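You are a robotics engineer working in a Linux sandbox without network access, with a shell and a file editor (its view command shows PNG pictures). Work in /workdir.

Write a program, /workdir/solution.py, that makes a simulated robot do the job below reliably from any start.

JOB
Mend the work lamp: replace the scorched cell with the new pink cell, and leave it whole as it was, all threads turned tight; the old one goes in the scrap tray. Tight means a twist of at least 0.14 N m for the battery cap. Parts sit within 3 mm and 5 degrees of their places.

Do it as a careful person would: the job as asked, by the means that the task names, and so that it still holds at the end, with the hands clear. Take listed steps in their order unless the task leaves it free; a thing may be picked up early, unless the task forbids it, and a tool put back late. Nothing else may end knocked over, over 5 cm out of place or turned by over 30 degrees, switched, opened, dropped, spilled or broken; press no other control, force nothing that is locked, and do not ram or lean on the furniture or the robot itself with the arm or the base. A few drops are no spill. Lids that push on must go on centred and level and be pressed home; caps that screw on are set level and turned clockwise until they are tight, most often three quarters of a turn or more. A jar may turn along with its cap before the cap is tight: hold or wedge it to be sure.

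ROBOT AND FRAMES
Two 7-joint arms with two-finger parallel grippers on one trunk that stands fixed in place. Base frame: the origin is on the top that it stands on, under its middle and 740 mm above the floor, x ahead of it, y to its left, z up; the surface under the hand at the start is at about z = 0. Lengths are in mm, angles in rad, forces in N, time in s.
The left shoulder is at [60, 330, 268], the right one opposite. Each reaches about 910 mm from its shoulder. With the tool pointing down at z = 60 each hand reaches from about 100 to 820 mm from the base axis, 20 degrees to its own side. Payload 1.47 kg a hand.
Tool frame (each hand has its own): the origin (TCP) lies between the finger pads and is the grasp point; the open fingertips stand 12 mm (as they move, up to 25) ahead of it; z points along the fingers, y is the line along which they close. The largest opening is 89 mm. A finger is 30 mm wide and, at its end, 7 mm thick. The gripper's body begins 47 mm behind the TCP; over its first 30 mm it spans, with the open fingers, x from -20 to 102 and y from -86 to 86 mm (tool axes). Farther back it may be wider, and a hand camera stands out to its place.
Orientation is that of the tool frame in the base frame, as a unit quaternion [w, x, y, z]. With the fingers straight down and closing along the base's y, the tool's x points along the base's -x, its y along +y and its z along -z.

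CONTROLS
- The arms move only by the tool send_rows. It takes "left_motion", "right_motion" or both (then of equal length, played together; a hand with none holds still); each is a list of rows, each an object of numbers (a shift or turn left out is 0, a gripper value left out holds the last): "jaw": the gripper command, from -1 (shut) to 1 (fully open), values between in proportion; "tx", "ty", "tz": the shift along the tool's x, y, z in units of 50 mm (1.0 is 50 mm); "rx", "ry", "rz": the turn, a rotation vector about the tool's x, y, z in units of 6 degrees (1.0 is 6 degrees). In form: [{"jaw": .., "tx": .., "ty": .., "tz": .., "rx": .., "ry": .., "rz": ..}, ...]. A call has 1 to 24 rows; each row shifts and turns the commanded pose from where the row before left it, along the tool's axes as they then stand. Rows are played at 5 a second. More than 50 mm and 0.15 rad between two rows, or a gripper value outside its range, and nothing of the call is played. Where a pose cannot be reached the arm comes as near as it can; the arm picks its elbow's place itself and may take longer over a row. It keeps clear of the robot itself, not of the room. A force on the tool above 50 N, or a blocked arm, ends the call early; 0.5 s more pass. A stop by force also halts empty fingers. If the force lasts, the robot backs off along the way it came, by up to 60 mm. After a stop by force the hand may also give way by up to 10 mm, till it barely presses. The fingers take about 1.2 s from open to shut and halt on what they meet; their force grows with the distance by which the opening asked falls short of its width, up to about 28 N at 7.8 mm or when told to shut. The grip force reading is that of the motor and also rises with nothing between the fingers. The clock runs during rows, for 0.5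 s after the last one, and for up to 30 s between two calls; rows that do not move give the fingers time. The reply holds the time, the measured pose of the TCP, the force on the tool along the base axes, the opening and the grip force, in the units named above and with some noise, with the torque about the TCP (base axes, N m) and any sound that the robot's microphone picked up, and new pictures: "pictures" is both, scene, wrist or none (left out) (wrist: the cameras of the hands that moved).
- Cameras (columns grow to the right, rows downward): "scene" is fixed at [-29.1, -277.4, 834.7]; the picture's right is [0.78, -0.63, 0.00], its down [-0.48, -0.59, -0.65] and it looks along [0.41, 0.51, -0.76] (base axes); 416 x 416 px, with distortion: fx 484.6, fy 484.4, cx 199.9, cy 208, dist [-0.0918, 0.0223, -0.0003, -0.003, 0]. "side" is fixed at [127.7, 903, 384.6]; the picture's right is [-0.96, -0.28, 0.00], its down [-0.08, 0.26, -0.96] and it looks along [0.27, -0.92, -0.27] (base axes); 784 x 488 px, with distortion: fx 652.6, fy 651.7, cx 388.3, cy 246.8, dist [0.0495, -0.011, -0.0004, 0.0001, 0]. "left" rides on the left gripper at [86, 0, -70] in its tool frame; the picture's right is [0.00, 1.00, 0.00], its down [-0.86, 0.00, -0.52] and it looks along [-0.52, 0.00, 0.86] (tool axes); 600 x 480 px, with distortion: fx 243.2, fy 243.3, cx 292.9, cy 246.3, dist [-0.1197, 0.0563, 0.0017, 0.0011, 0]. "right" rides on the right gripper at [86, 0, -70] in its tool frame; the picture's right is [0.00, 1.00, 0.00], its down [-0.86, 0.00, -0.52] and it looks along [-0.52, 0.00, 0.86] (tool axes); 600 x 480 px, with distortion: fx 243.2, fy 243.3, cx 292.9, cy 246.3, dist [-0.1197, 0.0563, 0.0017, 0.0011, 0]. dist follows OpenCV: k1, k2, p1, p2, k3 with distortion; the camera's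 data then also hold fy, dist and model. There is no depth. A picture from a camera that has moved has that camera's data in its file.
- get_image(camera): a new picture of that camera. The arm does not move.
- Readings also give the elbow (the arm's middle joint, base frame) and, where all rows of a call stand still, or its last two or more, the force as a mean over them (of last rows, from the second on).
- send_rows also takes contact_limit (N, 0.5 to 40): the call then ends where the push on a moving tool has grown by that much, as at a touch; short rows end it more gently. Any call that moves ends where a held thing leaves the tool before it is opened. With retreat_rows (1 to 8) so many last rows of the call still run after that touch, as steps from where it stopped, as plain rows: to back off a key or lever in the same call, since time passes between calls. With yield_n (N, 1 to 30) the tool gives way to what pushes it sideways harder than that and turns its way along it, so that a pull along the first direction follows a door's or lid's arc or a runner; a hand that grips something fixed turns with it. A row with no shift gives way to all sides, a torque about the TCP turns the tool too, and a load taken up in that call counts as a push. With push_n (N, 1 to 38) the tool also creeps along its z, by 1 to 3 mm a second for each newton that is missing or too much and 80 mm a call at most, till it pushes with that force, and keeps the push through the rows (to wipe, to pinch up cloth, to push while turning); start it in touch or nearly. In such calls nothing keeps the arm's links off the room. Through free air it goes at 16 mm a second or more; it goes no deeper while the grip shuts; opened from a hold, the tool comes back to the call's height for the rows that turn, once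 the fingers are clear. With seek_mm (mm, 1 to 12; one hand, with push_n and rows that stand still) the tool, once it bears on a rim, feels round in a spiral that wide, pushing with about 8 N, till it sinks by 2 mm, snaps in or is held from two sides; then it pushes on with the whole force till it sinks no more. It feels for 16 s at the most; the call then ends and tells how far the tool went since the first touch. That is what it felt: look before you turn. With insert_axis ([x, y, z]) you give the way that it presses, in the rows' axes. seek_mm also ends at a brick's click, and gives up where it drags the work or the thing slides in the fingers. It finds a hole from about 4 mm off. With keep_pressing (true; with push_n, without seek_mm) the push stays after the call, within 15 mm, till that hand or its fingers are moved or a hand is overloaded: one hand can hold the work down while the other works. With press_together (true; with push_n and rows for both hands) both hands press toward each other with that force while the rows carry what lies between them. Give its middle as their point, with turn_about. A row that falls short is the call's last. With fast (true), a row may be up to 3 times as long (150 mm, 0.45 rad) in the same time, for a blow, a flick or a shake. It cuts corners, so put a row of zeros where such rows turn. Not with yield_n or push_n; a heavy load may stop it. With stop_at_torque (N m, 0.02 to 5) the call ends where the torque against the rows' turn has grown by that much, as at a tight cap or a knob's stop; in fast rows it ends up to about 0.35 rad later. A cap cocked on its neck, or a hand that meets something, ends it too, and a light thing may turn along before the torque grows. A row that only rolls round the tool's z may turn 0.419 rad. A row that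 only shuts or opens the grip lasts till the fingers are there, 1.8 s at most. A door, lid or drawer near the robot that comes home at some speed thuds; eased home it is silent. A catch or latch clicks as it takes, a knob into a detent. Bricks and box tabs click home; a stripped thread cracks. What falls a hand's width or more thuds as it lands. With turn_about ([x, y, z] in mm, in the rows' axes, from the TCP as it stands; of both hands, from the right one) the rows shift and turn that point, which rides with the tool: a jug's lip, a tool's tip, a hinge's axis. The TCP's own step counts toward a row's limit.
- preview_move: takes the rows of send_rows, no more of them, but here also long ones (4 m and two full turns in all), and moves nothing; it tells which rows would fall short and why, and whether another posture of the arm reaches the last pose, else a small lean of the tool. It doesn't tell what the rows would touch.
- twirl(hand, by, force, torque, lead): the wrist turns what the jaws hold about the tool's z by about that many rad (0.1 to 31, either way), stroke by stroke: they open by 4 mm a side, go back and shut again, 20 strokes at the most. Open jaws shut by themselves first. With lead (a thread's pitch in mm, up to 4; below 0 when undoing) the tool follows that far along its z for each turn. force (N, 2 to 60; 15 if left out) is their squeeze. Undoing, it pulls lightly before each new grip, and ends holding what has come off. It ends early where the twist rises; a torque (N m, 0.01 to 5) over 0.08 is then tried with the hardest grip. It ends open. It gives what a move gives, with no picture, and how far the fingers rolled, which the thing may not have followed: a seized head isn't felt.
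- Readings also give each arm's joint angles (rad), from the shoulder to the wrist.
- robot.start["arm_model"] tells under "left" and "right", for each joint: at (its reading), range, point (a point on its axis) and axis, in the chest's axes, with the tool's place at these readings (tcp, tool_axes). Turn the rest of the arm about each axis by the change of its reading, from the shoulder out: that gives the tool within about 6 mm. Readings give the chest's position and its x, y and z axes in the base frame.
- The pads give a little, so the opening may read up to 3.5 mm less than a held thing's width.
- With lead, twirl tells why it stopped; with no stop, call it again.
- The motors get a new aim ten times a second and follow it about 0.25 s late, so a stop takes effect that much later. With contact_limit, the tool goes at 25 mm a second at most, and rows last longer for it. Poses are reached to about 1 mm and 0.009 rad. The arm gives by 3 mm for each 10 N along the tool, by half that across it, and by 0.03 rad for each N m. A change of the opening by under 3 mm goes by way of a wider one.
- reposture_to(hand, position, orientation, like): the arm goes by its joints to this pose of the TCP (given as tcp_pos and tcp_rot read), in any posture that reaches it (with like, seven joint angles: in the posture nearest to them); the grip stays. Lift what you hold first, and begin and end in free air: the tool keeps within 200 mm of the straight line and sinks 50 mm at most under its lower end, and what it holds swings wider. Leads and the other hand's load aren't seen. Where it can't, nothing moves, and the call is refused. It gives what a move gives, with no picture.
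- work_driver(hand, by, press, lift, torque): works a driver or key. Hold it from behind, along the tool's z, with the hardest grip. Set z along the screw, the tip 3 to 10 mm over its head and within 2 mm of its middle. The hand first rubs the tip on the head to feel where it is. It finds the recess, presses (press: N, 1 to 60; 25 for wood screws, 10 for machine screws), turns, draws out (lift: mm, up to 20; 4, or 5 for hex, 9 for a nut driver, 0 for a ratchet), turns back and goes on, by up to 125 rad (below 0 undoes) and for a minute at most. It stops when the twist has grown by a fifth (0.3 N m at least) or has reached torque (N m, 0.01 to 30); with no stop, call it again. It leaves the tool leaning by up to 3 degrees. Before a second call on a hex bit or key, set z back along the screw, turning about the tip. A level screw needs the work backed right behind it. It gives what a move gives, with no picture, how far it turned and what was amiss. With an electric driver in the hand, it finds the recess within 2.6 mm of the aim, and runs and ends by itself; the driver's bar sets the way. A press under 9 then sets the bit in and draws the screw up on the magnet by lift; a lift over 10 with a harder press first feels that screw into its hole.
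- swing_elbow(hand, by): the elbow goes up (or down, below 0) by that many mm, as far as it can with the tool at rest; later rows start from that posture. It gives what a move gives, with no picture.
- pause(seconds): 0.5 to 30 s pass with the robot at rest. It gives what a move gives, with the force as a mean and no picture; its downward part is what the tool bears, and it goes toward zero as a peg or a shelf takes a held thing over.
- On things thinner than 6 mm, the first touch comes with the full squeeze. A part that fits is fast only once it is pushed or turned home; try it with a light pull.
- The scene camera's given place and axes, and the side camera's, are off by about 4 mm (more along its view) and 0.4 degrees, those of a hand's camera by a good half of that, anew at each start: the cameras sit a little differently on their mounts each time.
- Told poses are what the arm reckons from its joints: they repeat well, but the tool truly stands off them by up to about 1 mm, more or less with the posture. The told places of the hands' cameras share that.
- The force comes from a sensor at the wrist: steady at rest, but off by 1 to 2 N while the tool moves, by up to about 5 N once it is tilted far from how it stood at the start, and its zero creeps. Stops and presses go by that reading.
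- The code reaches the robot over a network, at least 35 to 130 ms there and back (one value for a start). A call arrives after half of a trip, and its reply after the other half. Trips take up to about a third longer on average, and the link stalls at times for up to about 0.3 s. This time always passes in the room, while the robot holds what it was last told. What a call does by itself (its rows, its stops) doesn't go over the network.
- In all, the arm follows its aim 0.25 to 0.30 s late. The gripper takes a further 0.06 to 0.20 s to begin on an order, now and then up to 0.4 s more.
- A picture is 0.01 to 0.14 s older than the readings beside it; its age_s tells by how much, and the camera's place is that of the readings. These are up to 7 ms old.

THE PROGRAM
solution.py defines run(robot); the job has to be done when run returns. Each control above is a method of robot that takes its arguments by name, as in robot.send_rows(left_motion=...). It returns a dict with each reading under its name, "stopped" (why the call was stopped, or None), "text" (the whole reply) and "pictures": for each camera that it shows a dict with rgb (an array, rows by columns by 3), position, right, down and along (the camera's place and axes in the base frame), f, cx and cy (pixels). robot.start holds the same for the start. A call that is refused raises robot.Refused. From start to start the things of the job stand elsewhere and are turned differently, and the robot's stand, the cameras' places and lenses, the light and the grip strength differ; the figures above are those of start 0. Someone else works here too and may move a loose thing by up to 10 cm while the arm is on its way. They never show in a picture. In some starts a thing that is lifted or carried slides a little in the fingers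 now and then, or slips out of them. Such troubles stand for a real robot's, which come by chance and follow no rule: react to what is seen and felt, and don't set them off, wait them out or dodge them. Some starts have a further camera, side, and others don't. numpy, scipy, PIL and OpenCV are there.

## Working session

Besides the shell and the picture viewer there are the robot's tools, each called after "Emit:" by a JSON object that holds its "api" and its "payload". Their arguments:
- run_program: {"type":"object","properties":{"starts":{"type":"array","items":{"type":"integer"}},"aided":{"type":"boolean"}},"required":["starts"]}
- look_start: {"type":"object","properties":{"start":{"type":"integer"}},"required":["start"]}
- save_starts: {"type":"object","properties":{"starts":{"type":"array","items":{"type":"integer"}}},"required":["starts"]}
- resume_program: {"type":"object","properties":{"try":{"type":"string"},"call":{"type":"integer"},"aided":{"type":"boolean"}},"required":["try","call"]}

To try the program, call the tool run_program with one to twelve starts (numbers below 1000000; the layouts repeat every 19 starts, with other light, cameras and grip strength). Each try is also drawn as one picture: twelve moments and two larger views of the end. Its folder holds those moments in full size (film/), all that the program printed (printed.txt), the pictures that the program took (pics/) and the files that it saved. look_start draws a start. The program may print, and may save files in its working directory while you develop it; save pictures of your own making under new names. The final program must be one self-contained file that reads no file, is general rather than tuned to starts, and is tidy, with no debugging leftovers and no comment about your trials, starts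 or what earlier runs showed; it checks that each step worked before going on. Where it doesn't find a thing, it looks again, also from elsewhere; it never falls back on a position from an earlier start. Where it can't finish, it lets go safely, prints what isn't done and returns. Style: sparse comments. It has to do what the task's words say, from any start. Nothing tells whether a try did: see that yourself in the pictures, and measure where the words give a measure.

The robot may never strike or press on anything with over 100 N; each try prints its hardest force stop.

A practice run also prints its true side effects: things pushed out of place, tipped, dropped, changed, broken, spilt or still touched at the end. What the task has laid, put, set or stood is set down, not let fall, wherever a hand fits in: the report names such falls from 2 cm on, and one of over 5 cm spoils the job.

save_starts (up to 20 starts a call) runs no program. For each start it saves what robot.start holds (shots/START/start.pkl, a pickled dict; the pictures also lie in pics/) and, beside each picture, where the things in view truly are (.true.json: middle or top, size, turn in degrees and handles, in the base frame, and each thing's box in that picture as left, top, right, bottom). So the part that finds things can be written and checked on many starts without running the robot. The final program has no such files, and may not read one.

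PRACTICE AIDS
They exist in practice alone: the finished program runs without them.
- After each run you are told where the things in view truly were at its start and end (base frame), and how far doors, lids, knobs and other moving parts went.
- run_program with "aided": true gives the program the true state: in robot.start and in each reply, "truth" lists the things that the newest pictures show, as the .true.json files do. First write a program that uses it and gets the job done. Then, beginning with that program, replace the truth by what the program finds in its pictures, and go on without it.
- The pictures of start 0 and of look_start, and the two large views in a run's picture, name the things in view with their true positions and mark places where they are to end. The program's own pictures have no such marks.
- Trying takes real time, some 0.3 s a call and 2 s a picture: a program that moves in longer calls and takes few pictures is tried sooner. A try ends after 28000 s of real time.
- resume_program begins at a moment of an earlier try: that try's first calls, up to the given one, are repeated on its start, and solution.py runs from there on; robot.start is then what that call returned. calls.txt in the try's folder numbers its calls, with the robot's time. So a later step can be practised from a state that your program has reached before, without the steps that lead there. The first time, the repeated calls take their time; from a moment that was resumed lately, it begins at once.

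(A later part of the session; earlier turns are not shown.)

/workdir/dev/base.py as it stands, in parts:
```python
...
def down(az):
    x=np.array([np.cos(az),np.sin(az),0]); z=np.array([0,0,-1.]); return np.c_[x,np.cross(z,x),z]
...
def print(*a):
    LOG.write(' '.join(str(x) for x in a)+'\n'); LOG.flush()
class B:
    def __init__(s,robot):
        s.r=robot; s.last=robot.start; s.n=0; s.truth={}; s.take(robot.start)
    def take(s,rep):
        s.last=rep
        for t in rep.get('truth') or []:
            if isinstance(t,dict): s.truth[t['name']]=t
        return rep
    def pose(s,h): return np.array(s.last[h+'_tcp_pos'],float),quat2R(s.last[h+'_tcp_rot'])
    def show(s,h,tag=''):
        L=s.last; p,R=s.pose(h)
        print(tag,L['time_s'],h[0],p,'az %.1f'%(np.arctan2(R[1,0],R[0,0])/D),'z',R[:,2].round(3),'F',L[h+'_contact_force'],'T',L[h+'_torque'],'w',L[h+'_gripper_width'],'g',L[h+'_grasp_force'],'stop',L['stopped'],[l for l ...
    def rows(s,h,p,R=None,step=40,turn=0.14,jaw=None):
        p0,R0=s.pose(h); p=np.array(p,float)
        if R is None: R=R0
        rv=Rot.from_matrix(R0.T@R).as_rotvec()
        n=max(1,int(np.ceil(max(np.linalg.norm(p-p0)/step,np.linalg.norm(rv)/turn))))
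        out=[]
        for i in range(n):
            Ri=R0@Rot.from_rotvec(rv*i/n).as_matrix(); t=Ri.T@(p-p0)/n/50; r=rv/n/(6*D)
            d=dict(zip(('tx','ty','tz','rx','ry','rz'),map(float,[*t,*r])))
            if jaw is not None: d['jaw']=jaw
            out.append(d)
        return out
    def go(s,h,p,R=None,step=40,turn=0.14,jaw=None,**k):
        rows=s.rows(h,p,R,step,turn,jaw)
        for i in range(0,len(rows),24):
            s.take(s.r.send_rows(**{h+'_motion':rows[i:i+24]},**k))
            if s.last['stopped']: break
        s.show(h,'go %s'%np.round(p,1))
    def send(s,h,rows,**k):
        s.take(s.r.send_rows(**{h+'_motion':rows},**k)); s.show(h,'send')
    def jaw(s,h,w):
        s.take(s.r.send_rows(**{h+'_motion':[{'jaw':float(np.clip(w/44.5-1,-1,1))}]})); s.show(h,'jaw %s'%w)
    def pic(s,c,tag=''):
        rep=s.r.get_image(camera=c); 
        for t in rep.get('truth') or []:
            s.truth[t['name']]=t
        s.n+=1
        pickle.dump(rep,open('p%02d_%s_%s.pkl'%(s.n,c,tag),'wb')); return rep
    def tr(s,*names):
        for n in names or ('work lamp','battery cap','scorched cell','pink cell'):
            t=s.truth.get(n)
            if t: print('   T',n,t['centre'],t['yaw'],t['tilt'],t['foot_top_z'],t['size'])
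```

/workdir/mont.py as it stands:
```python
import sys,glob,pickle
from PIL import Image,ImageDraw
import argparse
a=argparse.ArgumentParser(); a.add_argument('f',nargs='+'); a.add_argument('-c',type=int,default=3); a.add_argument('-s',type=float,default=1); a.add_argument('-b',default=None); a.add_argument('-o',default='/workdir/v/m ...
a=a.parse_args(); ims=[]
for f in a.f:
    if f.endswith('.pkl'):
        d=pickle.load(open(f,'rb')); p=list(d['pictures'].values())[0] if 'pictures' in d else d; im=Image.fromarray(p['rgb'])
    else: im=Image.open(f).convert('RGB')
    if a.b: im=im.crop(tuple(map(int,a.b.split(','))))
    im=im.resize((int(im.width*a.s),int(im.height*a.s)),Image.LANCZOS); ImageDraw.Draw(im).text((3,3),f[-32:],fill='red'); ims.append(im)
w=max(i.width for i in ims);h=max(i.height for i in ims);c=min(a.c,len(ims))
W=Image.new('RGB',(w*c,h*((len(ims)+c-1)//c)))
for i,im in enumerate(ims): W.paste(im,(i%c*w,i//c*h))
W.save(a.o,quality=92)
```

View /workdir/v/m.jpg

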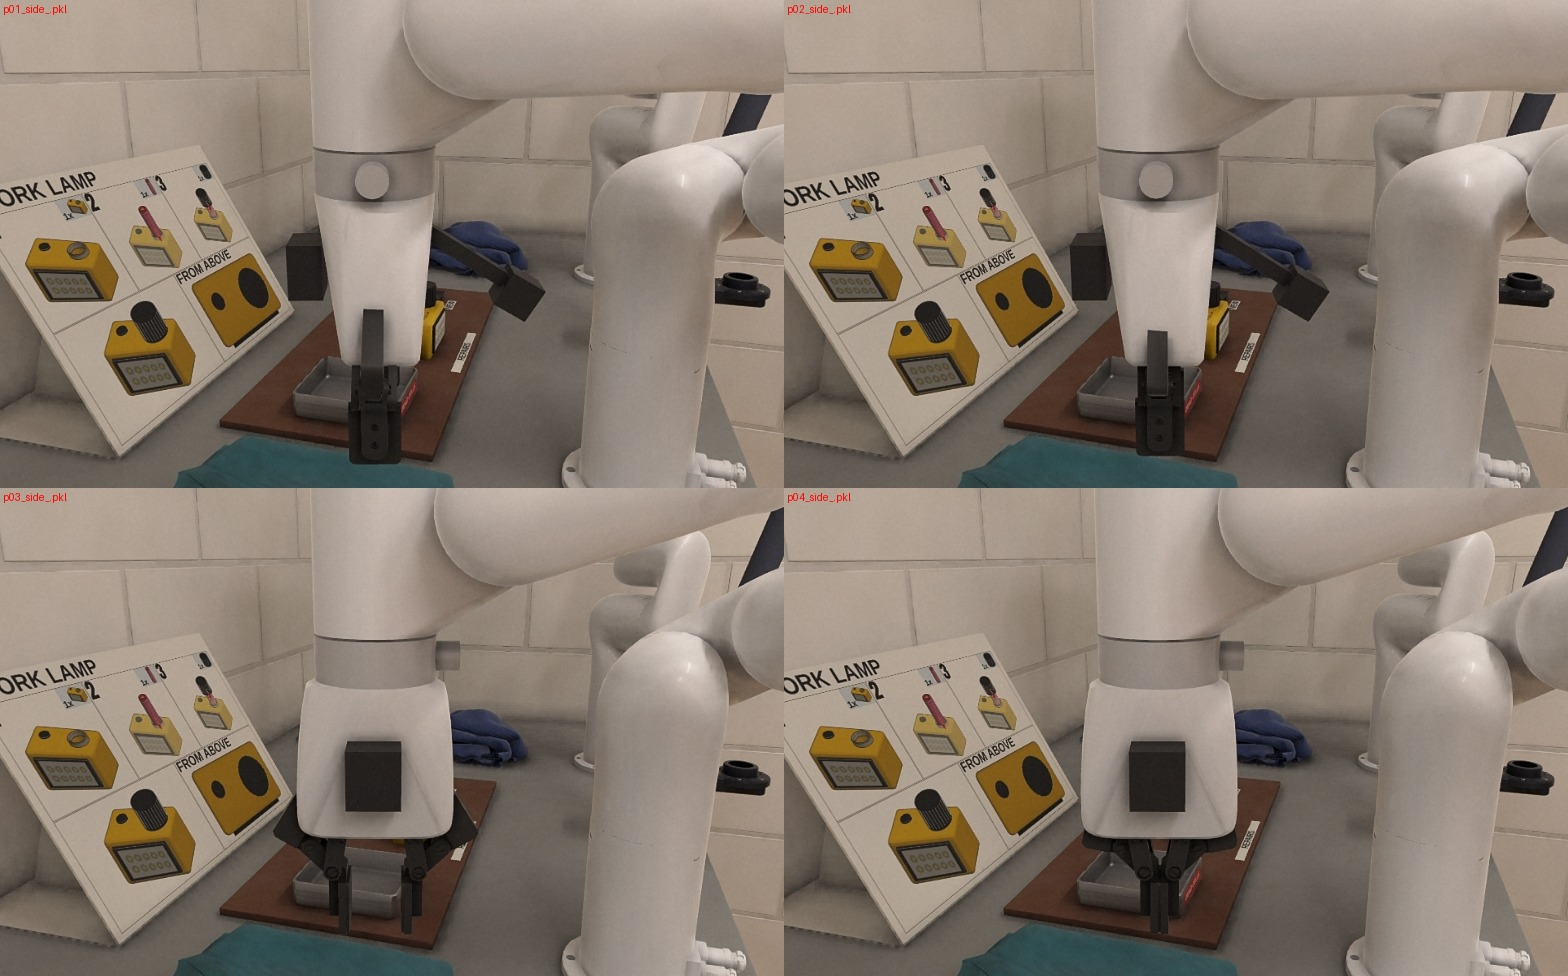

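```bash
cd /workdir/runs/003_start0; ls *.pkl | tail -3; python3 /workdir/mont.py p13*.pkl -s 2.5 -b 130,130,460,440 -o /workdir/v/a.jpg;  python3 /workdir/mont.py p14*.pkl -s 5 -b 360,210,500,370 -o /workdir/v/b.jpg; python3 /workdir/mont.py /workdir/v/a.jpg /workdir/v/b.jpg
```

```text
p12_right_.pkl
p13_right_.pkl
p14_side_.pkl
```

View /workdir/v/m.jpg

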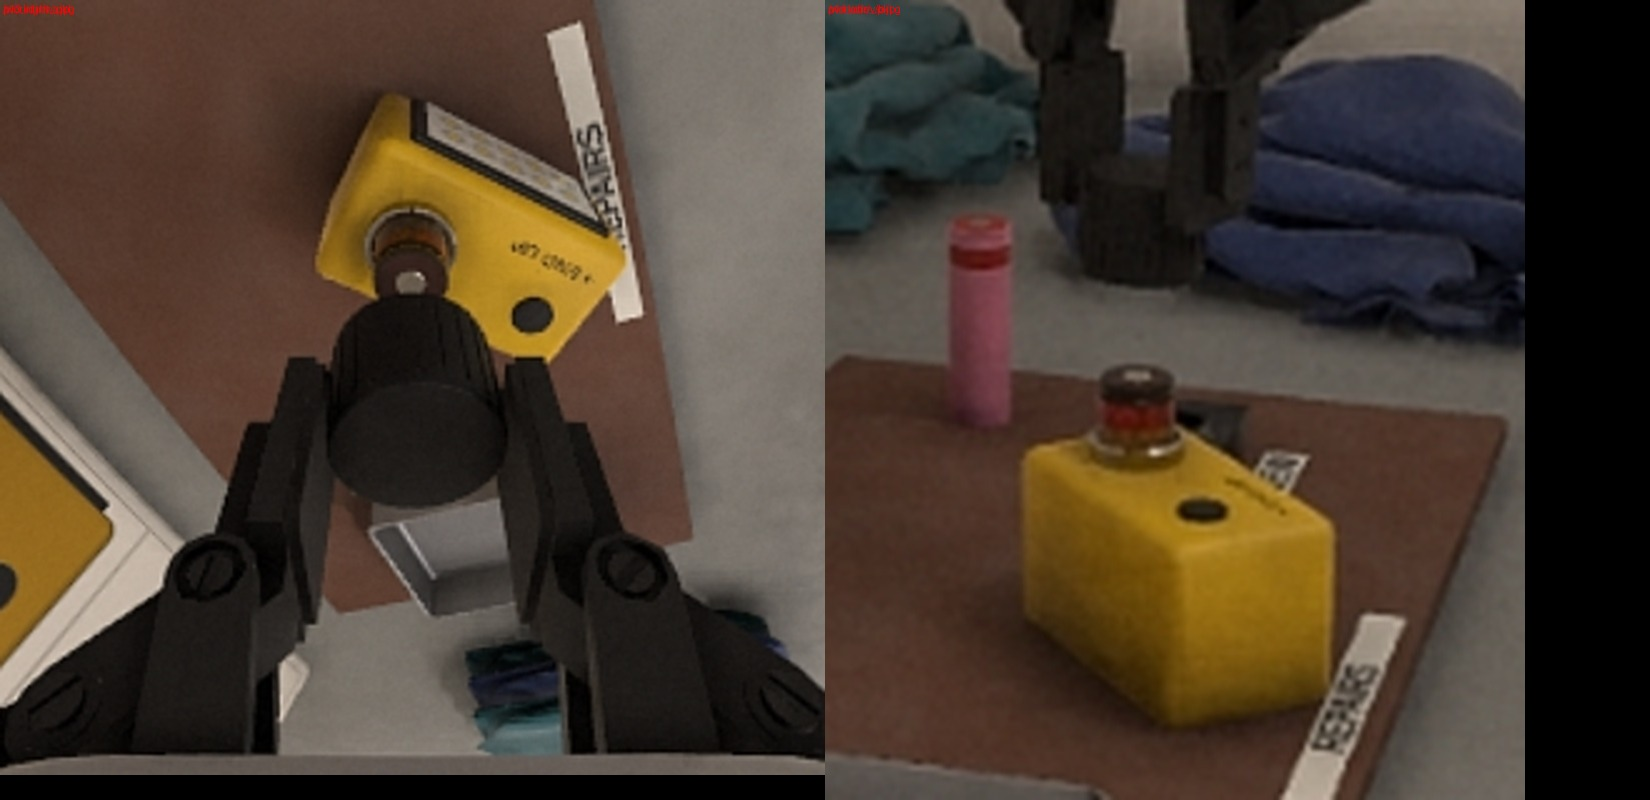

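```bash
cd /workdir; python3 - <<'E'
s=open('dev/base.py').read()
s=s.replace("s.truth={}; s.take(robot.start)","s.truth={}; s.take(robot.start); s.aim={h:s.pose(h) for h in ('left','right')}")
s=s.replace("p0,R0=s.pose(h); p=np.array(p,float)","p0,R0=s.aim[h]; p=np.array(p,float)")
s=s.replace("""        s.show(h,'go %s'""","""        s.aim[h]=s.pose(h) if s.last['stopped'] else (np.array(p,float),s.aim[h][1] if R is None else R)
        s.show(h,'go %s'""")
s+='''
    def roll(s,h,a,dz=0,step=0.4,**k):
        n=int(np.ceil(abs(a)/step)); s.send(h,[{'rz':float(a/n/(6*D)),'tz':dz/n/50}]*n,**k)
        p,R=s.aim[h]; s.aim[h]=s.pose(h) if s.last['stopped'] else (p+R[:,2]*dz,R@Rot.from_rotvec([0,0,a]).as_matrix())
    def syncz(s,h):
        s.aim[h][0][2]=s.pose(h)[0][2]
'''
open('dev/base.py','w').write(s)
E
cat > dev/e3.py <<'E'
def run(robot):
    b=B(robot); h='right'
    c=np.array(b.truth['battery cap']['centre']); at=lambda z,c=c:[c[0],c[1],z]
    b.go('left',[250,560,350],down(np.pi))
    b.go(h,at(150),down(90*D),jaw=0.15)
    b.roll(h,185*D)
    b.go(h,at(96))
    for i in range(4):
        b.jaw(h,0)
        b.send(h,[{'tx':0}]*3,push_n=15 if i==0 else 6)
        for j in range(3):
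            b.roll(h,-100*D,push_n=15 if i==0 and j==0 else 6,step=0.14 if i==0 and j==0 else 0.4)
        b.pic(h); b.tr('work lamp','battery cap')
        if i==3: break
        b.jaw(h,50); b.syncz(h)
        b.roll(h,300*D)
    b.jaw(h,50); b.syncz(h)
    b.roll(h,125*D); b.jaw(h,0)
    b.send(h,[{'tx':0}]*3,push_n=6)
    b.roll(h,-100*D,push_n=6); b.syncz(h)
    z=b.pose(h)[0][2]
    for dz in (2,4,6):
        b.go(h,at(z+dz))
    b.pic(h); b.tr('work lamp','battery cap')
    b.syncz(h)
    b.go(h,at(135)); b.pic(h)
    park=c+[100,0,0]
    b.go(h,at(135,park)); b.go(h,at(50,park)); b.go(h,at(35,park),contact_limit=3,step=2); b.jaw(h,50)
    b.go(h,at(100,park),down(np.pi)); b.pic(h); b.go(h,at(135,park)); b.go(h,at(135)); b.pic(h); b.tr()
    b.jaw(h,35); b.go(h,at(98)); b.pic(h); b.jaw(h,0)
    for dz in (2,4,6,10):
        b.go(h,at(98+dz)); b.take(robot.pause(seconds=0.5)); b.show(h)
    b.pic(h); b.tr()
E
cat dev/base.py dev/e3.py > solution.py
```

```text
(no output)
```

Emit:
{"api": "run_program", "payload": {"starts": [0], "aided": true}}

```text
start 0: the program ran to its end; ended at 89 s after 67 calls; force stops 0; side effects: lamp cell old is still touched; picture: runs/004_start0/film.png
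truly, at the start (base frame, mm): pink cell middle [419.0, -103.0, 45.0], turned 105.0 degrees; battery cap middle [322.0, 70.0, 79.0], turned -90.0 degrees; scrap tin top [352.0, 267.0, 14.0], turned -90.0 degrees; scrap tray middle [352.0, 267.0, 25.0], turned -90.0 degrees; work lamp middle [320.0, 92.0, 40.0], turned -90.0 degrees; folded t-shirt middle [317.0, 535.0, 52.0], turned -90.0 degrees; repair board middle [367.0, 92.0, 13.0], turned -90.0 degrees; work lamp leaflet middle [646.0, 214.0, 133.0], turned -90.0 degrees; folded t-shirt middle [322.0, 530.0, 31.0], turned -89.0 degrees; folded t-shirt middle [325.0, 534.0, 10.0], turned -91.0 degrees; blue t-shirt middle [329.0, -350.0, 25.0], its own corners (two of the hem, then the upper outer ends) [[328.0, -265.0, 2.0], [296.0, -349.0, 14.0], [429.0, -328.0, 1.0], [255.0, -335.0, 1.0]], the middle of its top edge [416.0, -417.0, 3.0], 19% lying open
truly, at the end (base frame, mm): pink cell middle [419.0, -103.0, 45.0], turned 105.0 degrees; battery cap middle [421.0, 68.0, 25.0], turned 133.0 degrees; scorched cell middle [322.0, 69.0, 63.0], turned -92.0 degrees; scrap tin top [352.0, 267.0, 14.0], turned -90.0 degrees; work lamp middle [321.0, 91.0, 40.0], turned -92.0 degrees; repair board middle [367.0, 92.0, 13.0], turned -90.0 degrees; scrap tray middle [352.0, 267.0, 25.0], turned -90.0 degrees; folded t-shirt middle [317.0, 535.0, 52.0], turned -90.0 degrees; folded t-shirt middle [322.0, 530.0, 31.0], turned -89.0 degrees; work lamp leaflet middle [646.0, 214.0, 133.0], turned -90.0 degrees; folded t-shirt middle [325.0, 534.0, 10.0], turned -91.0 degrees; blue t-shirt middle [329.0, -350.0, 25.0], its own corners (two of the hem, then the upper outer ends) [[328.0, -265.0, 2.0], [296.0, -349.0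, 14.0], [429.0, -328.0, 1.0], [255.0, -335.0, 1.0]], the middle of its top edge [416.0, -417.0, 3.0], 19% lying open
```

```bash
cd /workdir/runs; cd $(ls -d */ | tail -1); cat log.txt | cut -c1-420; python3 /workdir/mont.py $(ls p*.pkl | tail -6) -c 3 -b 130,130,460,440 -s 1.6; tail -12 calls.txt
```

```text
go [250 560 350] 2.4 l [249.7 560.1 349.6] az 180.0 z [ 0.    -0.002 -1.   ] F [-0.1, 0.1, 0.0] T [-0.01, -0.01, -0.02] w 88.8 g 0.0 stop None []
go [322.  70. 150.] 5.4 r [322.1  70.  149.2] az 89.8 z [-0.001 -0.004 -1.   ] F [-0.3, 0.0, -0.6] T [-0.01, -0.05, 0.01] w 50.7 g 0.1 stop None []
send 7.8 r [322.5  69.5 149.3] az -95.1 z [ 0.001  0.001 -1.   ] F [-0.3, 0.1, 0.1] T [-0.01, -0.04, -0.01] w 50.7 g 0.0 stop None []
go [322.  70.  96.] 8.9 r [321.8  69.6  95.6] az -94.9 z [ 0.     0.003 -1.   ] F [-0.2, 0.5, 0.1] T [-0.06, -0.03, -0.01] w 50.7 g 0.0 stop None []
jaw 0 10.3 r [321.8  69.7  95.3] az -94.9 z [ 0.  0. -1.] F [-1.5, -0.9, 0.8] T [-0.05, -0.03, -0.02] w 34.7 g 28.3 stop None []
send 11.6 r [321.9  69.8  95.2] az -94.9 z [ 0.  0. -1.] F [-5.6, -7.8, 16.4] T [-0.2, 0.1, 0.01] w 34.7 g 27.9 stop None []
send 14.8 r [323.3  70.9  95.7] az 4.5 z [ 0.004  0.002 -1.   ] F [-3.7, -4.0, 14.7] T [-0.27, 0.11, -0.04] w 34.7 g 28.9 stop None []
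send 16.4 r [322.2  71.8  96.1] az 104.7 z [ 0.002  0.003 -1.   ] F [-2.1, 0.0, 6.5] T [-0.07, 0.1, -0.03] w 34.7 g 27.4 stop None []
send 18.0 r [321.6  70.3  96.4] az -155.0 z [-0.002 -0.    -1.   ] F [-4.0, -3.2, 6.4] T [-0.07, 0.04, -0.04] w 34.7 g 28.7 stop None []
   T work lamp [321.0, 92.0, 40.0] -90.0 0 [10.0, 70.0] [90.0, 55.0, 60.0]
   T battery cap [322.0, 70.0, 80.0] -150.0 0 [66.0, 95.0] [35.0, 35.0, 29.0]
jaw 50 19.8 r [321.5  70.3  96.4] az -155.0 z [ 0.  0. -1.] F [-0.2, 0.1, 0.0] T [0.0, -0.02, -0.01] w 50.1 g 0.0 stop None []
send 23.2 r [322.3  69.3  93. ] az -95.3 z [-0.001  0.001 -1.   ] F [-0.2, 0.3, 0.0] T [-0.04, -0.03, 0.0] w 50.1 g 0.0 stop None []
jaw 0 24.6 r [322.3  70.   93.1] az -95.3 z [-0.001  0.001 -1.   ] F [1.2, -0.1, 0.4] T [-0.02, 0.0, -0.02] w 34.7 g 28.0 stop None []
send 25.8 r [322.4  70.   93. ] az -95.3 z [-0.003  0.003 -1.   ] F [-1.7, -3.7, 8.3] T [-0.11, 0.07, -0.03] w 34.7 g 28.1 stop None []
send 27.4 r [323.5  70.8  93.4] az 4.8 z [ 0.002  0.    -1.   ] F [0.9, -0.2, 5.7] T [-0.21, -0.13, -0.03] w 34.7 g 27.5 stop None []
send 29.0 r [322.1  71.7  93.6] az 105.0 z [ 0.005  0.004 -1.   ] F [-0.4, -0.2, 7.0] T [0.05, -0.06, -0.04] w 34.7 g 27.8 stop None []
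send 30.6 r [321.8  70.4  94.2] az -155.0 z [-0.001  0.004 -1.   ] F [-2.3, -2.7, 7.2] T [-0.09, 0.04, -0.04] w 34.7 g 28.0 stop None []
   T work lamp [321.0, 92.0, 40.0] -90.0 0 [10.0, 70.0] [90.0, 55.0, 60.0]
   T battery cap [322.0, 70.0, 81.0] 150.0 0 [67.0, 96.0] [35.0, 35.0, 29.0]
jaw 50 32.4 r [321.7  70.4  94.1] az -155.0 z [-0.001  0.004 -1.   ] F [-0.4, 0.3, 0.0] T [-0.03, -0.06, -0.01] w 49.6 g 0.1 stop None []
send 35.8 r [322.3  69.6  90.9] az -95.4 z [-0.003  0.    -1.   ] F [0.0, 0.0, 0.0] T [0.0, 0.0, -0.01] w 49.6 g 0.1 stop None []
jaw 0 37.2 r [322.3  70.   91.1] az -95.3 z [-0.003  0.    -1.   ] F [1.1, 0.0, 0.3] T [-0.01, 0.03, -0.02] w 34.7 g 28.1 stop None []
send 38.5 r [322.5  70.   91. ] az -95.3 z [-0.003  0.    -1.   ] F [-1.3, -3.7, 8.2] T [-0.04, 0.1, -0.02] w 34.7 g 27.7 stop None []
send 40.1 r [323.1  70.9  91.3] az 4.6 z [ 0.002 -0.002 -1.   ] F [0.7, 1.0, 6.1] T [-0.26, -0.12, -0.02] w 34.7 g 27.9 stop None []
send 41.7 r [322.   71.8  91.8] az 104.5 z [ 0.005  0.004 -1.   ] F [-0.1, 0.6, 5.7] T [0.06, -0.08, -0.04] w 34.7 g 28.1 stop None []
send 43.4 r [321.5  70.5  92. ] az -155.2 z [-0.001  0.004 -1.   ] F [-2.5, -2.4, 7.5] T [-0.07, 0.01, -0.04] w 34.7 g 27.5 stop None []
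   T work lamp [320.0, 93.0, 40.0] -89.0 0 [10.0, 70.0] [90.0, 55.0, 60.0]
   T battery cap [322.0, 71.0, 83.0] 91.0 0 [68.0, 97.0] [35.0, 35.0, 29.0]
jaw 50 45.2 r [321.5  70.5  92. ] az -154.9 z [ 0.001  0.004 -1.   ] F [-0.2, 0.0, 0.0] T [0.0, -0.03, 0.0] w 49.6 g 0.0 stop None []
send 48.6 r [321.9  70.3  89. ] az -95.2 z [-0.001  0.001 -1.   ] F [-0.7, 0.0, 0.0] T [0.02, -0.1, 0.0] w 49.6 g 0.1 stop None []
jaw 0 50.0 r [322.2  70.   89.2] az -95.1 z [ 0.     0.003 -1.   ] F [-0.7, -0.6, 1.2] T [0.02, -0.06, -0.01] w 34.7 g 28.2 stop None []
send 51.2 r [322.2  70.   89.2] az -95.1 z [ 0.     0.003 -1.   ] F [-2.3, -3.0, 6.6] T [-0.03, -0.03, -0.01] w 34.7 g 28.2 stop None []
send 52.8 r [323.2  71.   89.7] az 4.6 z [ 0.002  0.002 -1.   ] F [0.4, 0.8, 6.4] T [-0.15, 0.07, -0.03] w 34.7 g 28.2 stop None []
send 54.4 r [322.4  72.   89.9] az 104.8 z [ 0.002 -0.001 -1.   ] F [-2.3, -0.3, 7.5] T [-0.06, -0.07, -0.02] w 34.7 g 28.3 stop None []
send 56.0 r [322.   70.5  90. ] az -155.2 z [ 0.002 -0.002 -1.   ] F [-2.2, -1.4, 6.9] T [0.06, -0.08, -0.02] w 34.7 g 28.0 stop None []
   T work lamp [320.0, 92.0, 40.0] -89.0 0 [10.0, 70.0] [90.0, 55.0, 60.0]
   T battery cap [323.0, 71.0, 83.0] 31.0 0 [69.0, 98.0] [35.0, 35.0, 29.0]
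jaw 50 57.8 r [322.   70.3  90. ] az -155.2 z [ 0.002 -0.002 -1.   ] F [-0.4, 0.0, -0.3] T [0.0, -0.06, 0.0] w 49.6 g 0.0 stop None []
send 59.8 r [322.7  69.5  87.1] az 79.7 z [-0.    -0.003 -1.   ] F [0.3, -2.2, 3.7] T [0.07, -0.04, 0.05] w 49.6 g 0.7 stop None []
jaw 0 61.2 r [322.1  70.5  89.2] az 79.6 z [ 0.002  0.001 -1.   ] F [-0.5, 0.7, 5.1] T [-0.06, -0.02, -0.02] w 34.4 g 27.9 stop None []
send 62.4 r [322.1  70.5  89.2] az 79.6 z [ 0.002  0.001 -1.   ] F [-2.5, -1.3, 7.8] T [-0.04, -0.03, -0.03] w 34.4 g 28.0 stop None []
send 64.3 r [322.6  70.9  89.2] az -179.8 z [ 0.004  0.    -1.   ] F [0.7, 0.8, 5.3] T [0.0, -0.07, -0.07] w 34.4 g 28.1 stop None []
go [322.   70.   91.2] 65.1 r [322.2  70.7  89.3] az -179.9 z [ 0.004  0.002 -1.   ] F [1.6, 2.1, 1.0] T [0.04, -0.13, 0.0] w 33.9 g 28.1 stop None []
go [322.   70.   93.2] 65.9 r [322.4  69.1  89.8] az 180.0 z [ 0.002  0.    -1.   ] F [1.2, 1.9, -0.5] T [0.04, -0.07, -0.01] w 33.9 g 28.1 stop None []
go [322.   70.   95.2] 66.7 r [322.   69.3  92.4] az 179.9 z [ 0.002 -0.    -1.   ] F [-0.1, 0.1, -0.4] T [-0.01, -0.01, -0.01] w 33.9 g 27.7 stop None []
   T work lamp [321.0, 91.0, 40.0] -92.0 0 [10.0, 70.0] [90.0, 55.0, 60.0]
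   T battery cap [321.0, 69.0, 87.0] 131.0 0 [72.0, 101.0] [35.0, 35.0, 29.0]
go [322.  70. 135.] 67.8 r [321.6  69.3 135.2] az 179.8 z [ 0.  0. -1.] F [-0.5, 0.0, -0.5] T [0.02, -0.07, 0.0] w 33.9 g 28.2 stop None []
go [422.  70. 135.] 69.1 r [422.   69.3 135. ] az 179.9 z [ 0.002 -0.    -1.   ] F [-0.3, 0.0, -0.2] T [0.01, -0.05, -0.01] w 33.9 g 27.6 stop None []
go [422.  70.  50.] 70.5 r [422.   69.3  50. ] az 179.9 z [ 0.002 -0.    -1.   ] F [-0.5, -0.3, -0.3] T [0.04, -0.08, -0.01] w 33.9 g 27.3 stop None []
go [422.  70.  35.] 72.8 r [421.9  69.3  35.3] az 179.9 z [ 0.002 -0.    -1.   ] F [-0.2, 0.1, -0.1] T [0.0, -0.04, 0.0] w 33.9 g 28.2 stop None []
jaw 50 74.0 r [421.9  69.2  35.3] az 179.9 z [ 0.002 -0.    -1.   ] F [-0.3, 0.0, -0.1] T [0.0, -0.06, 0.0] w 50.1 g 0.0 stop None []
go [422.  70. 100.] 75.0 r [421.5  69.3  99.9] az 179.9 z [ 0.004  0.002 -1.   ] F [-0.6, 0.0, -0.4] T [0.01, -0.09, -0.01] w 50.1 g 0.0 stop None []
go [422.  70. 135.] 75.9 r [422.   69.2 134.9] az 179.9 z [ 0.004 -0.    -1.   ] F [-0.2, 0.0, -0.6] T [-0.01, -0.03, 0.0] w 50.1 g 0.1 stop None []
go [322.  70. 135.] 77.3 r [322.1  69.  135. ] az 179.9 z [ 0.004 -0.    -1.   ] F [-0.1, 0.2, 0.0] T [-0.02, -0.02, 0.0] w 50.1 g 0.0 stop None []
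   T work lamp [321.0, 91.0, 40.0] -92.0 0 [10.0, 70.0] [90.0, 55.0, 60.0]
   T battery cap [421.0, 68.0, 25.0] 133.0 0 [10.0, 39.0] [35.0, 35.0, 29.0]
   T scorched cell [322.0, 69.0, 53.0] -92.0 0 [18.0, 88.0] [21.0, 21.0, 70.0]
   T pink cell [419.0, -103.0, 45.0] 105.0 0 [10.0, 80.0] [21.0, 21.0, 70.0]
jaw 35 78.6 r [322.4  69.1 135. ] az 179.9 z [ 0.002 -0.    -1.   ] F [-0.2, -0.1, -0.1] T [0.01, -0.04, 0.0] w 34.7 g 0.0 stop None []
go [322.  70.  98.] 79.4 r [322.   70.2  98.8] az 179.9 z [ 0.002 -0.    -1.   ] F [-0.4, 0.1, 0.0] T [-0.02, -0.07, 0.0] w 34.7 g 0.1 stop None []
jaw 0 81.0 r [321.9  69.9  98.6] az 179.9 z [ 0.002 -0.    -1.   ] F [-0.6, 0.1, 0.0] T [-0.01, -0.1, 0.0] w 20.7 g 27.8 stop None []
go [322.  70. 100.] 81.8 r [322.3  69.7  99.9] az 179.9 z [ 0.002  0.002 -1.   ] F [-1.0, 0.3, -0.4] T [0.02, -0.07, 0.0] w 20.7 g 28.0 stop None []
 82.8 r [322.3  69.7  99.7] az 179.9 z [ 0.002 -0.    -1.   ] F [-0.8, 0.2, -0.8] T [0.01, -0.07, 0.0] w 20.7 g 27.9 stop None []
go [322.  70. 102.] 83.7 r [322.1  69.8 101.6] az 179.9 z [ 0.002 -0.    -1.   ] F [-0.8, -0.2, -0.7] T [0.06, -0.1, -0.01] w 20.7 g 28.5 stop None []
 84.7 r [322.2  69.8 101.6] az 179.9 z [ 0.002 -0.    -1.   ] F [-0.6, -0.3, -0.8] T [0.06, -0.08, -0.01] w 20.7 g 27.4 stop None []
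go [322.  70. 104.] 85.5 r [322.3  69.6 103.9] az 179.9 z [ 0.002 -0.    -1.   ] F [-1.0, 0.4, -0.6] T [-0.04, -0.16, -0.01] w 20.7 g 27.8 stop None []
 86.6 r [322.3  69.6 104.1] az 179.9 z [ 0.002 -0.    -1.   ] F [-0.5, 0.1, -0.9] T [0.0, -0.09, -0.01] w 20.7 g 28.3 stop None []
go [322.  70. 108.] 87.5 r [322.   69.7 108. ] az 179.9 z [ 0.002 -0.    -1.   ] F [-0.2, 0.1, -1.0] T [0.02, -0.06, 0.0] w 20.7 g 27.7 stop None []
 88.5 r [321.9  69.7 107.8] az 179.9 z [ 0.002 -0.    -1.   ] F [0.0, 0.0, -0.9] T [0.01, -0.01, -0.01] w 20.7 g 28.2 stop None []
   T work lamp [321.0, 91.0, 40.0] -92.0 0 [10.0, 70.0] [90.0, 55.0, 60.0]
   T battery cap [421.0, 68.0, 25.0] 133.0 0 [10.0, 39.0] [35.0, 35.0, 29.0]
   T scorched cell [322.0, 69.0, 63.0] -92.0 1 [27.0, 98.0] [21.0, 21.0, 70.0]
   T pink cell [419.0, -103.0, 45.0] 105.0 0 [10.0, 80.0] [21.0, 21.0, 70.0]
56 79.4 s send_rows
57 79.5 s get_image
58 81.0 s send_rows
59 81.8 s send_rows
60 82.8 s pause
61 83.7 s send_rows
62 84.7 s pause
63 85.5 s send_rows
64 86.6 s pause
65 87.5 s send_rows
66 88.5 s pause
67 88.6 s get_image
```

View /workdir/v/m.jpg

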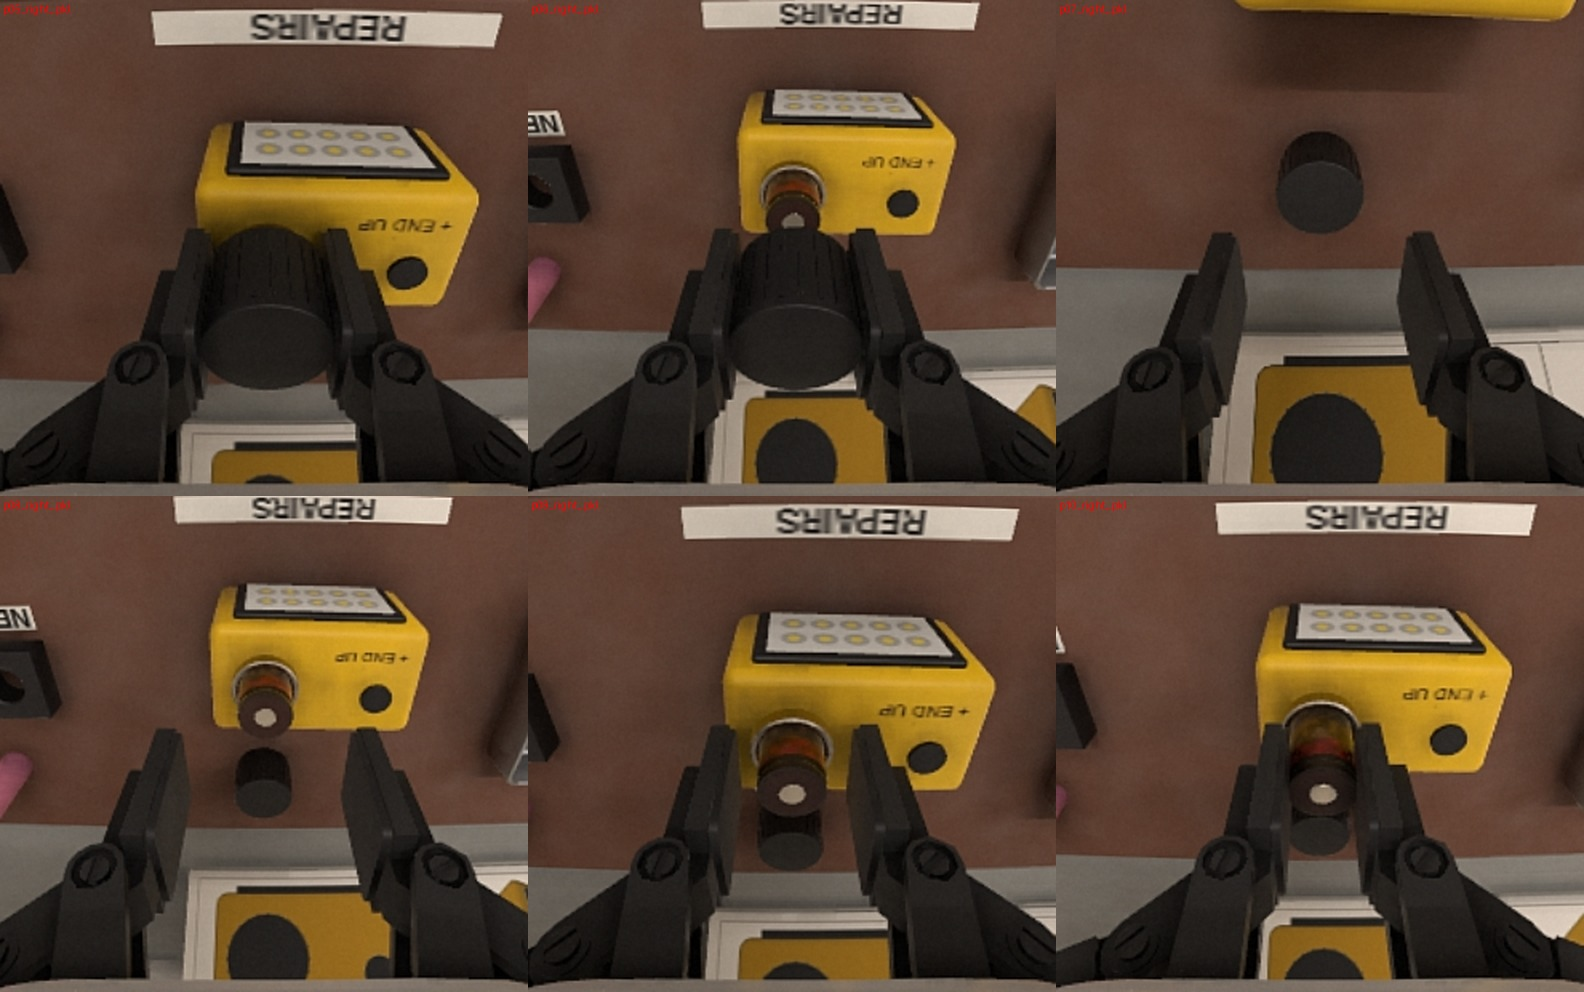

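```bash
cd /workdir; sed -i "s/'z',R\[:,2\].round(3),//" dev/base.py; cat > dev/e4.py <<'E'
def run(robot):
    b=B(robot); h='right'
    c=np.array([322,69.5,0]); at=lambda z,c=c:[c[0],c[1],z]
    R=down(np.pi)
    b.go(h,at(160),R,step=10); b.pic(h)
    for off in ([1,0],[2,0],[0,2],[0,-3]):
        q=c+[*off,0]
        b.go(h,at(160,q)); b.go(h,at(140,q),step=2,contact_limit=3); b.pic(h); b.tr('scorched cell','work lamp'); b.go(h,at(160,q))
    t=np.array([352,267,0])
    b.go(h,at(160,t)); b.pic(h); b.go(h,at(105,t)); b.go(h,at(88,t),contact_limit=3,step=2); b.jaw(h,40); b.go(h,at(160,t)); b.pic(h); b.tr('scorched cell')
    b.go(h,at(130)); b.pic(h); b.go(h,at(130,c+[50,0,0])); b.pic(h)
    p=np.array([419,-103,0])
    b.go(h,at(130,p)); b.pic(h); b.go(h,at(90,p)); b.pic(h); b.jaw(h,0); b.go(h,at(160,p)); b.go(h,at(160)); b.pic(h); b.tr('pink cell')
    b.go(h,at(135),step=2,contact_limit=3); b.go(h,at(90),step=4,contact_limit=6); b.pic(h); b.tr('pink cell')
    b.jaw(h,50); b.go(h,at(135)); b.pic(h); b.tr('pink cell')
    k=np.array([421,68,0])
    b.go(h,at(135,k)); b.go(h,at(42,k)); b.jaw(h,0); b.go(h,at(135,k)); b.go(h,at(135),down(210*D)); b.go(h,at(92),contact_limit=4,step=3); b.pic(h); b.tr('battery cap')
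    for i in range(5):
        b.send(h,[{'tx':0}]*3,push_n=12)
        b.roll(h,300*D,push_n=12,step=0.25,stop_at_torque=0.1)
        b.pic(h); b.tr('work lamp','battery cap')
        if b.last['stopped']: break
        b.jaw(h,50); b.syncz(h); b.roll(h,-300*D,dz=-7); b.syncz(h); b.go(h,at(97)); b.jaw(h,0)
    print(b.last['text'])
    for i in range(30):
        b.roll(h,2*D,push_n=25)
    b.pic(h); b.tr()
E
sed -i 's/s.last=robot.start; s.n=0; s.truth={}; s.take(robot.start)/s.n=0; s.truth={}; s.take(robot.start); s.take(robot.pause(seconds=0.5))/' dev/base.py
cat dev/base.py dev/e4.py > solution.py
```

```text
(no output)
```

Emit:
{"api": "resume_program", "payload": {"try": "004_start0", "call": 66, "aided": true}}

```text
start 0: the program ran to its end; ended at 214 s after 106 calls; force stops 0; side effects: work lamp is still touched; lamp cap is still touched; picture: runs/005_start0/film.png
truly, at the start (base frame, mm): pink cell middle [419.0, -103.0, 45.0], turned 105.0 degrees; battery cap middle [322.0, 70.0, 79.0], turned -90.0 degrees; scrap tin top [352.0, 267.0, 14.0], turned -90.0 degrees; scrap tray middle [352.0, 267.0, 25.0], turned -90.0 degrees; work lamp middle [320.0, 92.0, 40.0], turned -90.0 degrees; folded t-shirt middle [317.0, 535.0, 52.0], turned -90.0 degrees; repair board middle [367.0, 92.0, 13.0], turned -90.0 degrees; work lamp leaflet middle [646.0, 214.0, 133.0], turned -90.0 degrees; folded t-shirt middle [322.0, 530.0, 31.0], turned -89.0 degrees; folded t-shirt middle [325.0, 534.0, 10.0], turned -91.0 degrees; blue t-shirt middle [329.0, -350.0, 25.0], its own corners (two of the hem, then the upper outer ends) [[328.0, -265.0, 2.0], [296.0, -349.0, 14.0], [429.0, -328.0, 1.0], [255.0, -335.0, 1.0]], the middle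 of its top edge [416.0, -417.0, 3.0], 19% lying open
truly, at the end (base frame, mm): pink cell middle [323.0, 71.0, 53.0], turned 113.0 degrees; battery cap middle [323.0, 71.0, 79.0], turned 170.0 degrees; scorched cell middle [351.0, 266.0, 49.0], turned -92.0 degrees; scrap tin top [352.0, 268.0, 14.0], turned -90.0 degrees; work lamp middle [319.0, 93.0, 40.0], turned -84.0 degrees; repair board middle [367.0, 93.0, 13.0], turned -90.0 degrees; scrap tray middle [352.0, 268.0, 25.0], turned -90.0 degrees; folded t-shirt middle [317.0, 535.0, 52.0], turned -90.0 degrees; folded t-shirt middle [322.0, 530.0, 31.0], turned -89.0 degrees; work lamp leaflet middle [646.0, 214.0, 133.0], turned -90.0 degrees; folded t-shirt middle [325.0, 534.0, 10.0], turned -91.0 degrees; blue t-shirt middle [329.0, -350.0, 25.0], its own corners (two of the hem, then the upper outer ends) [[328.0, -265.0, 2.0], [296.0, -349.0, 14.0], [429.0, -328.0, 1.0], [255.0, -335.0, 1.0]], the middle of its top edge [416.0, -417.0, 3.0], 19% lying open
```

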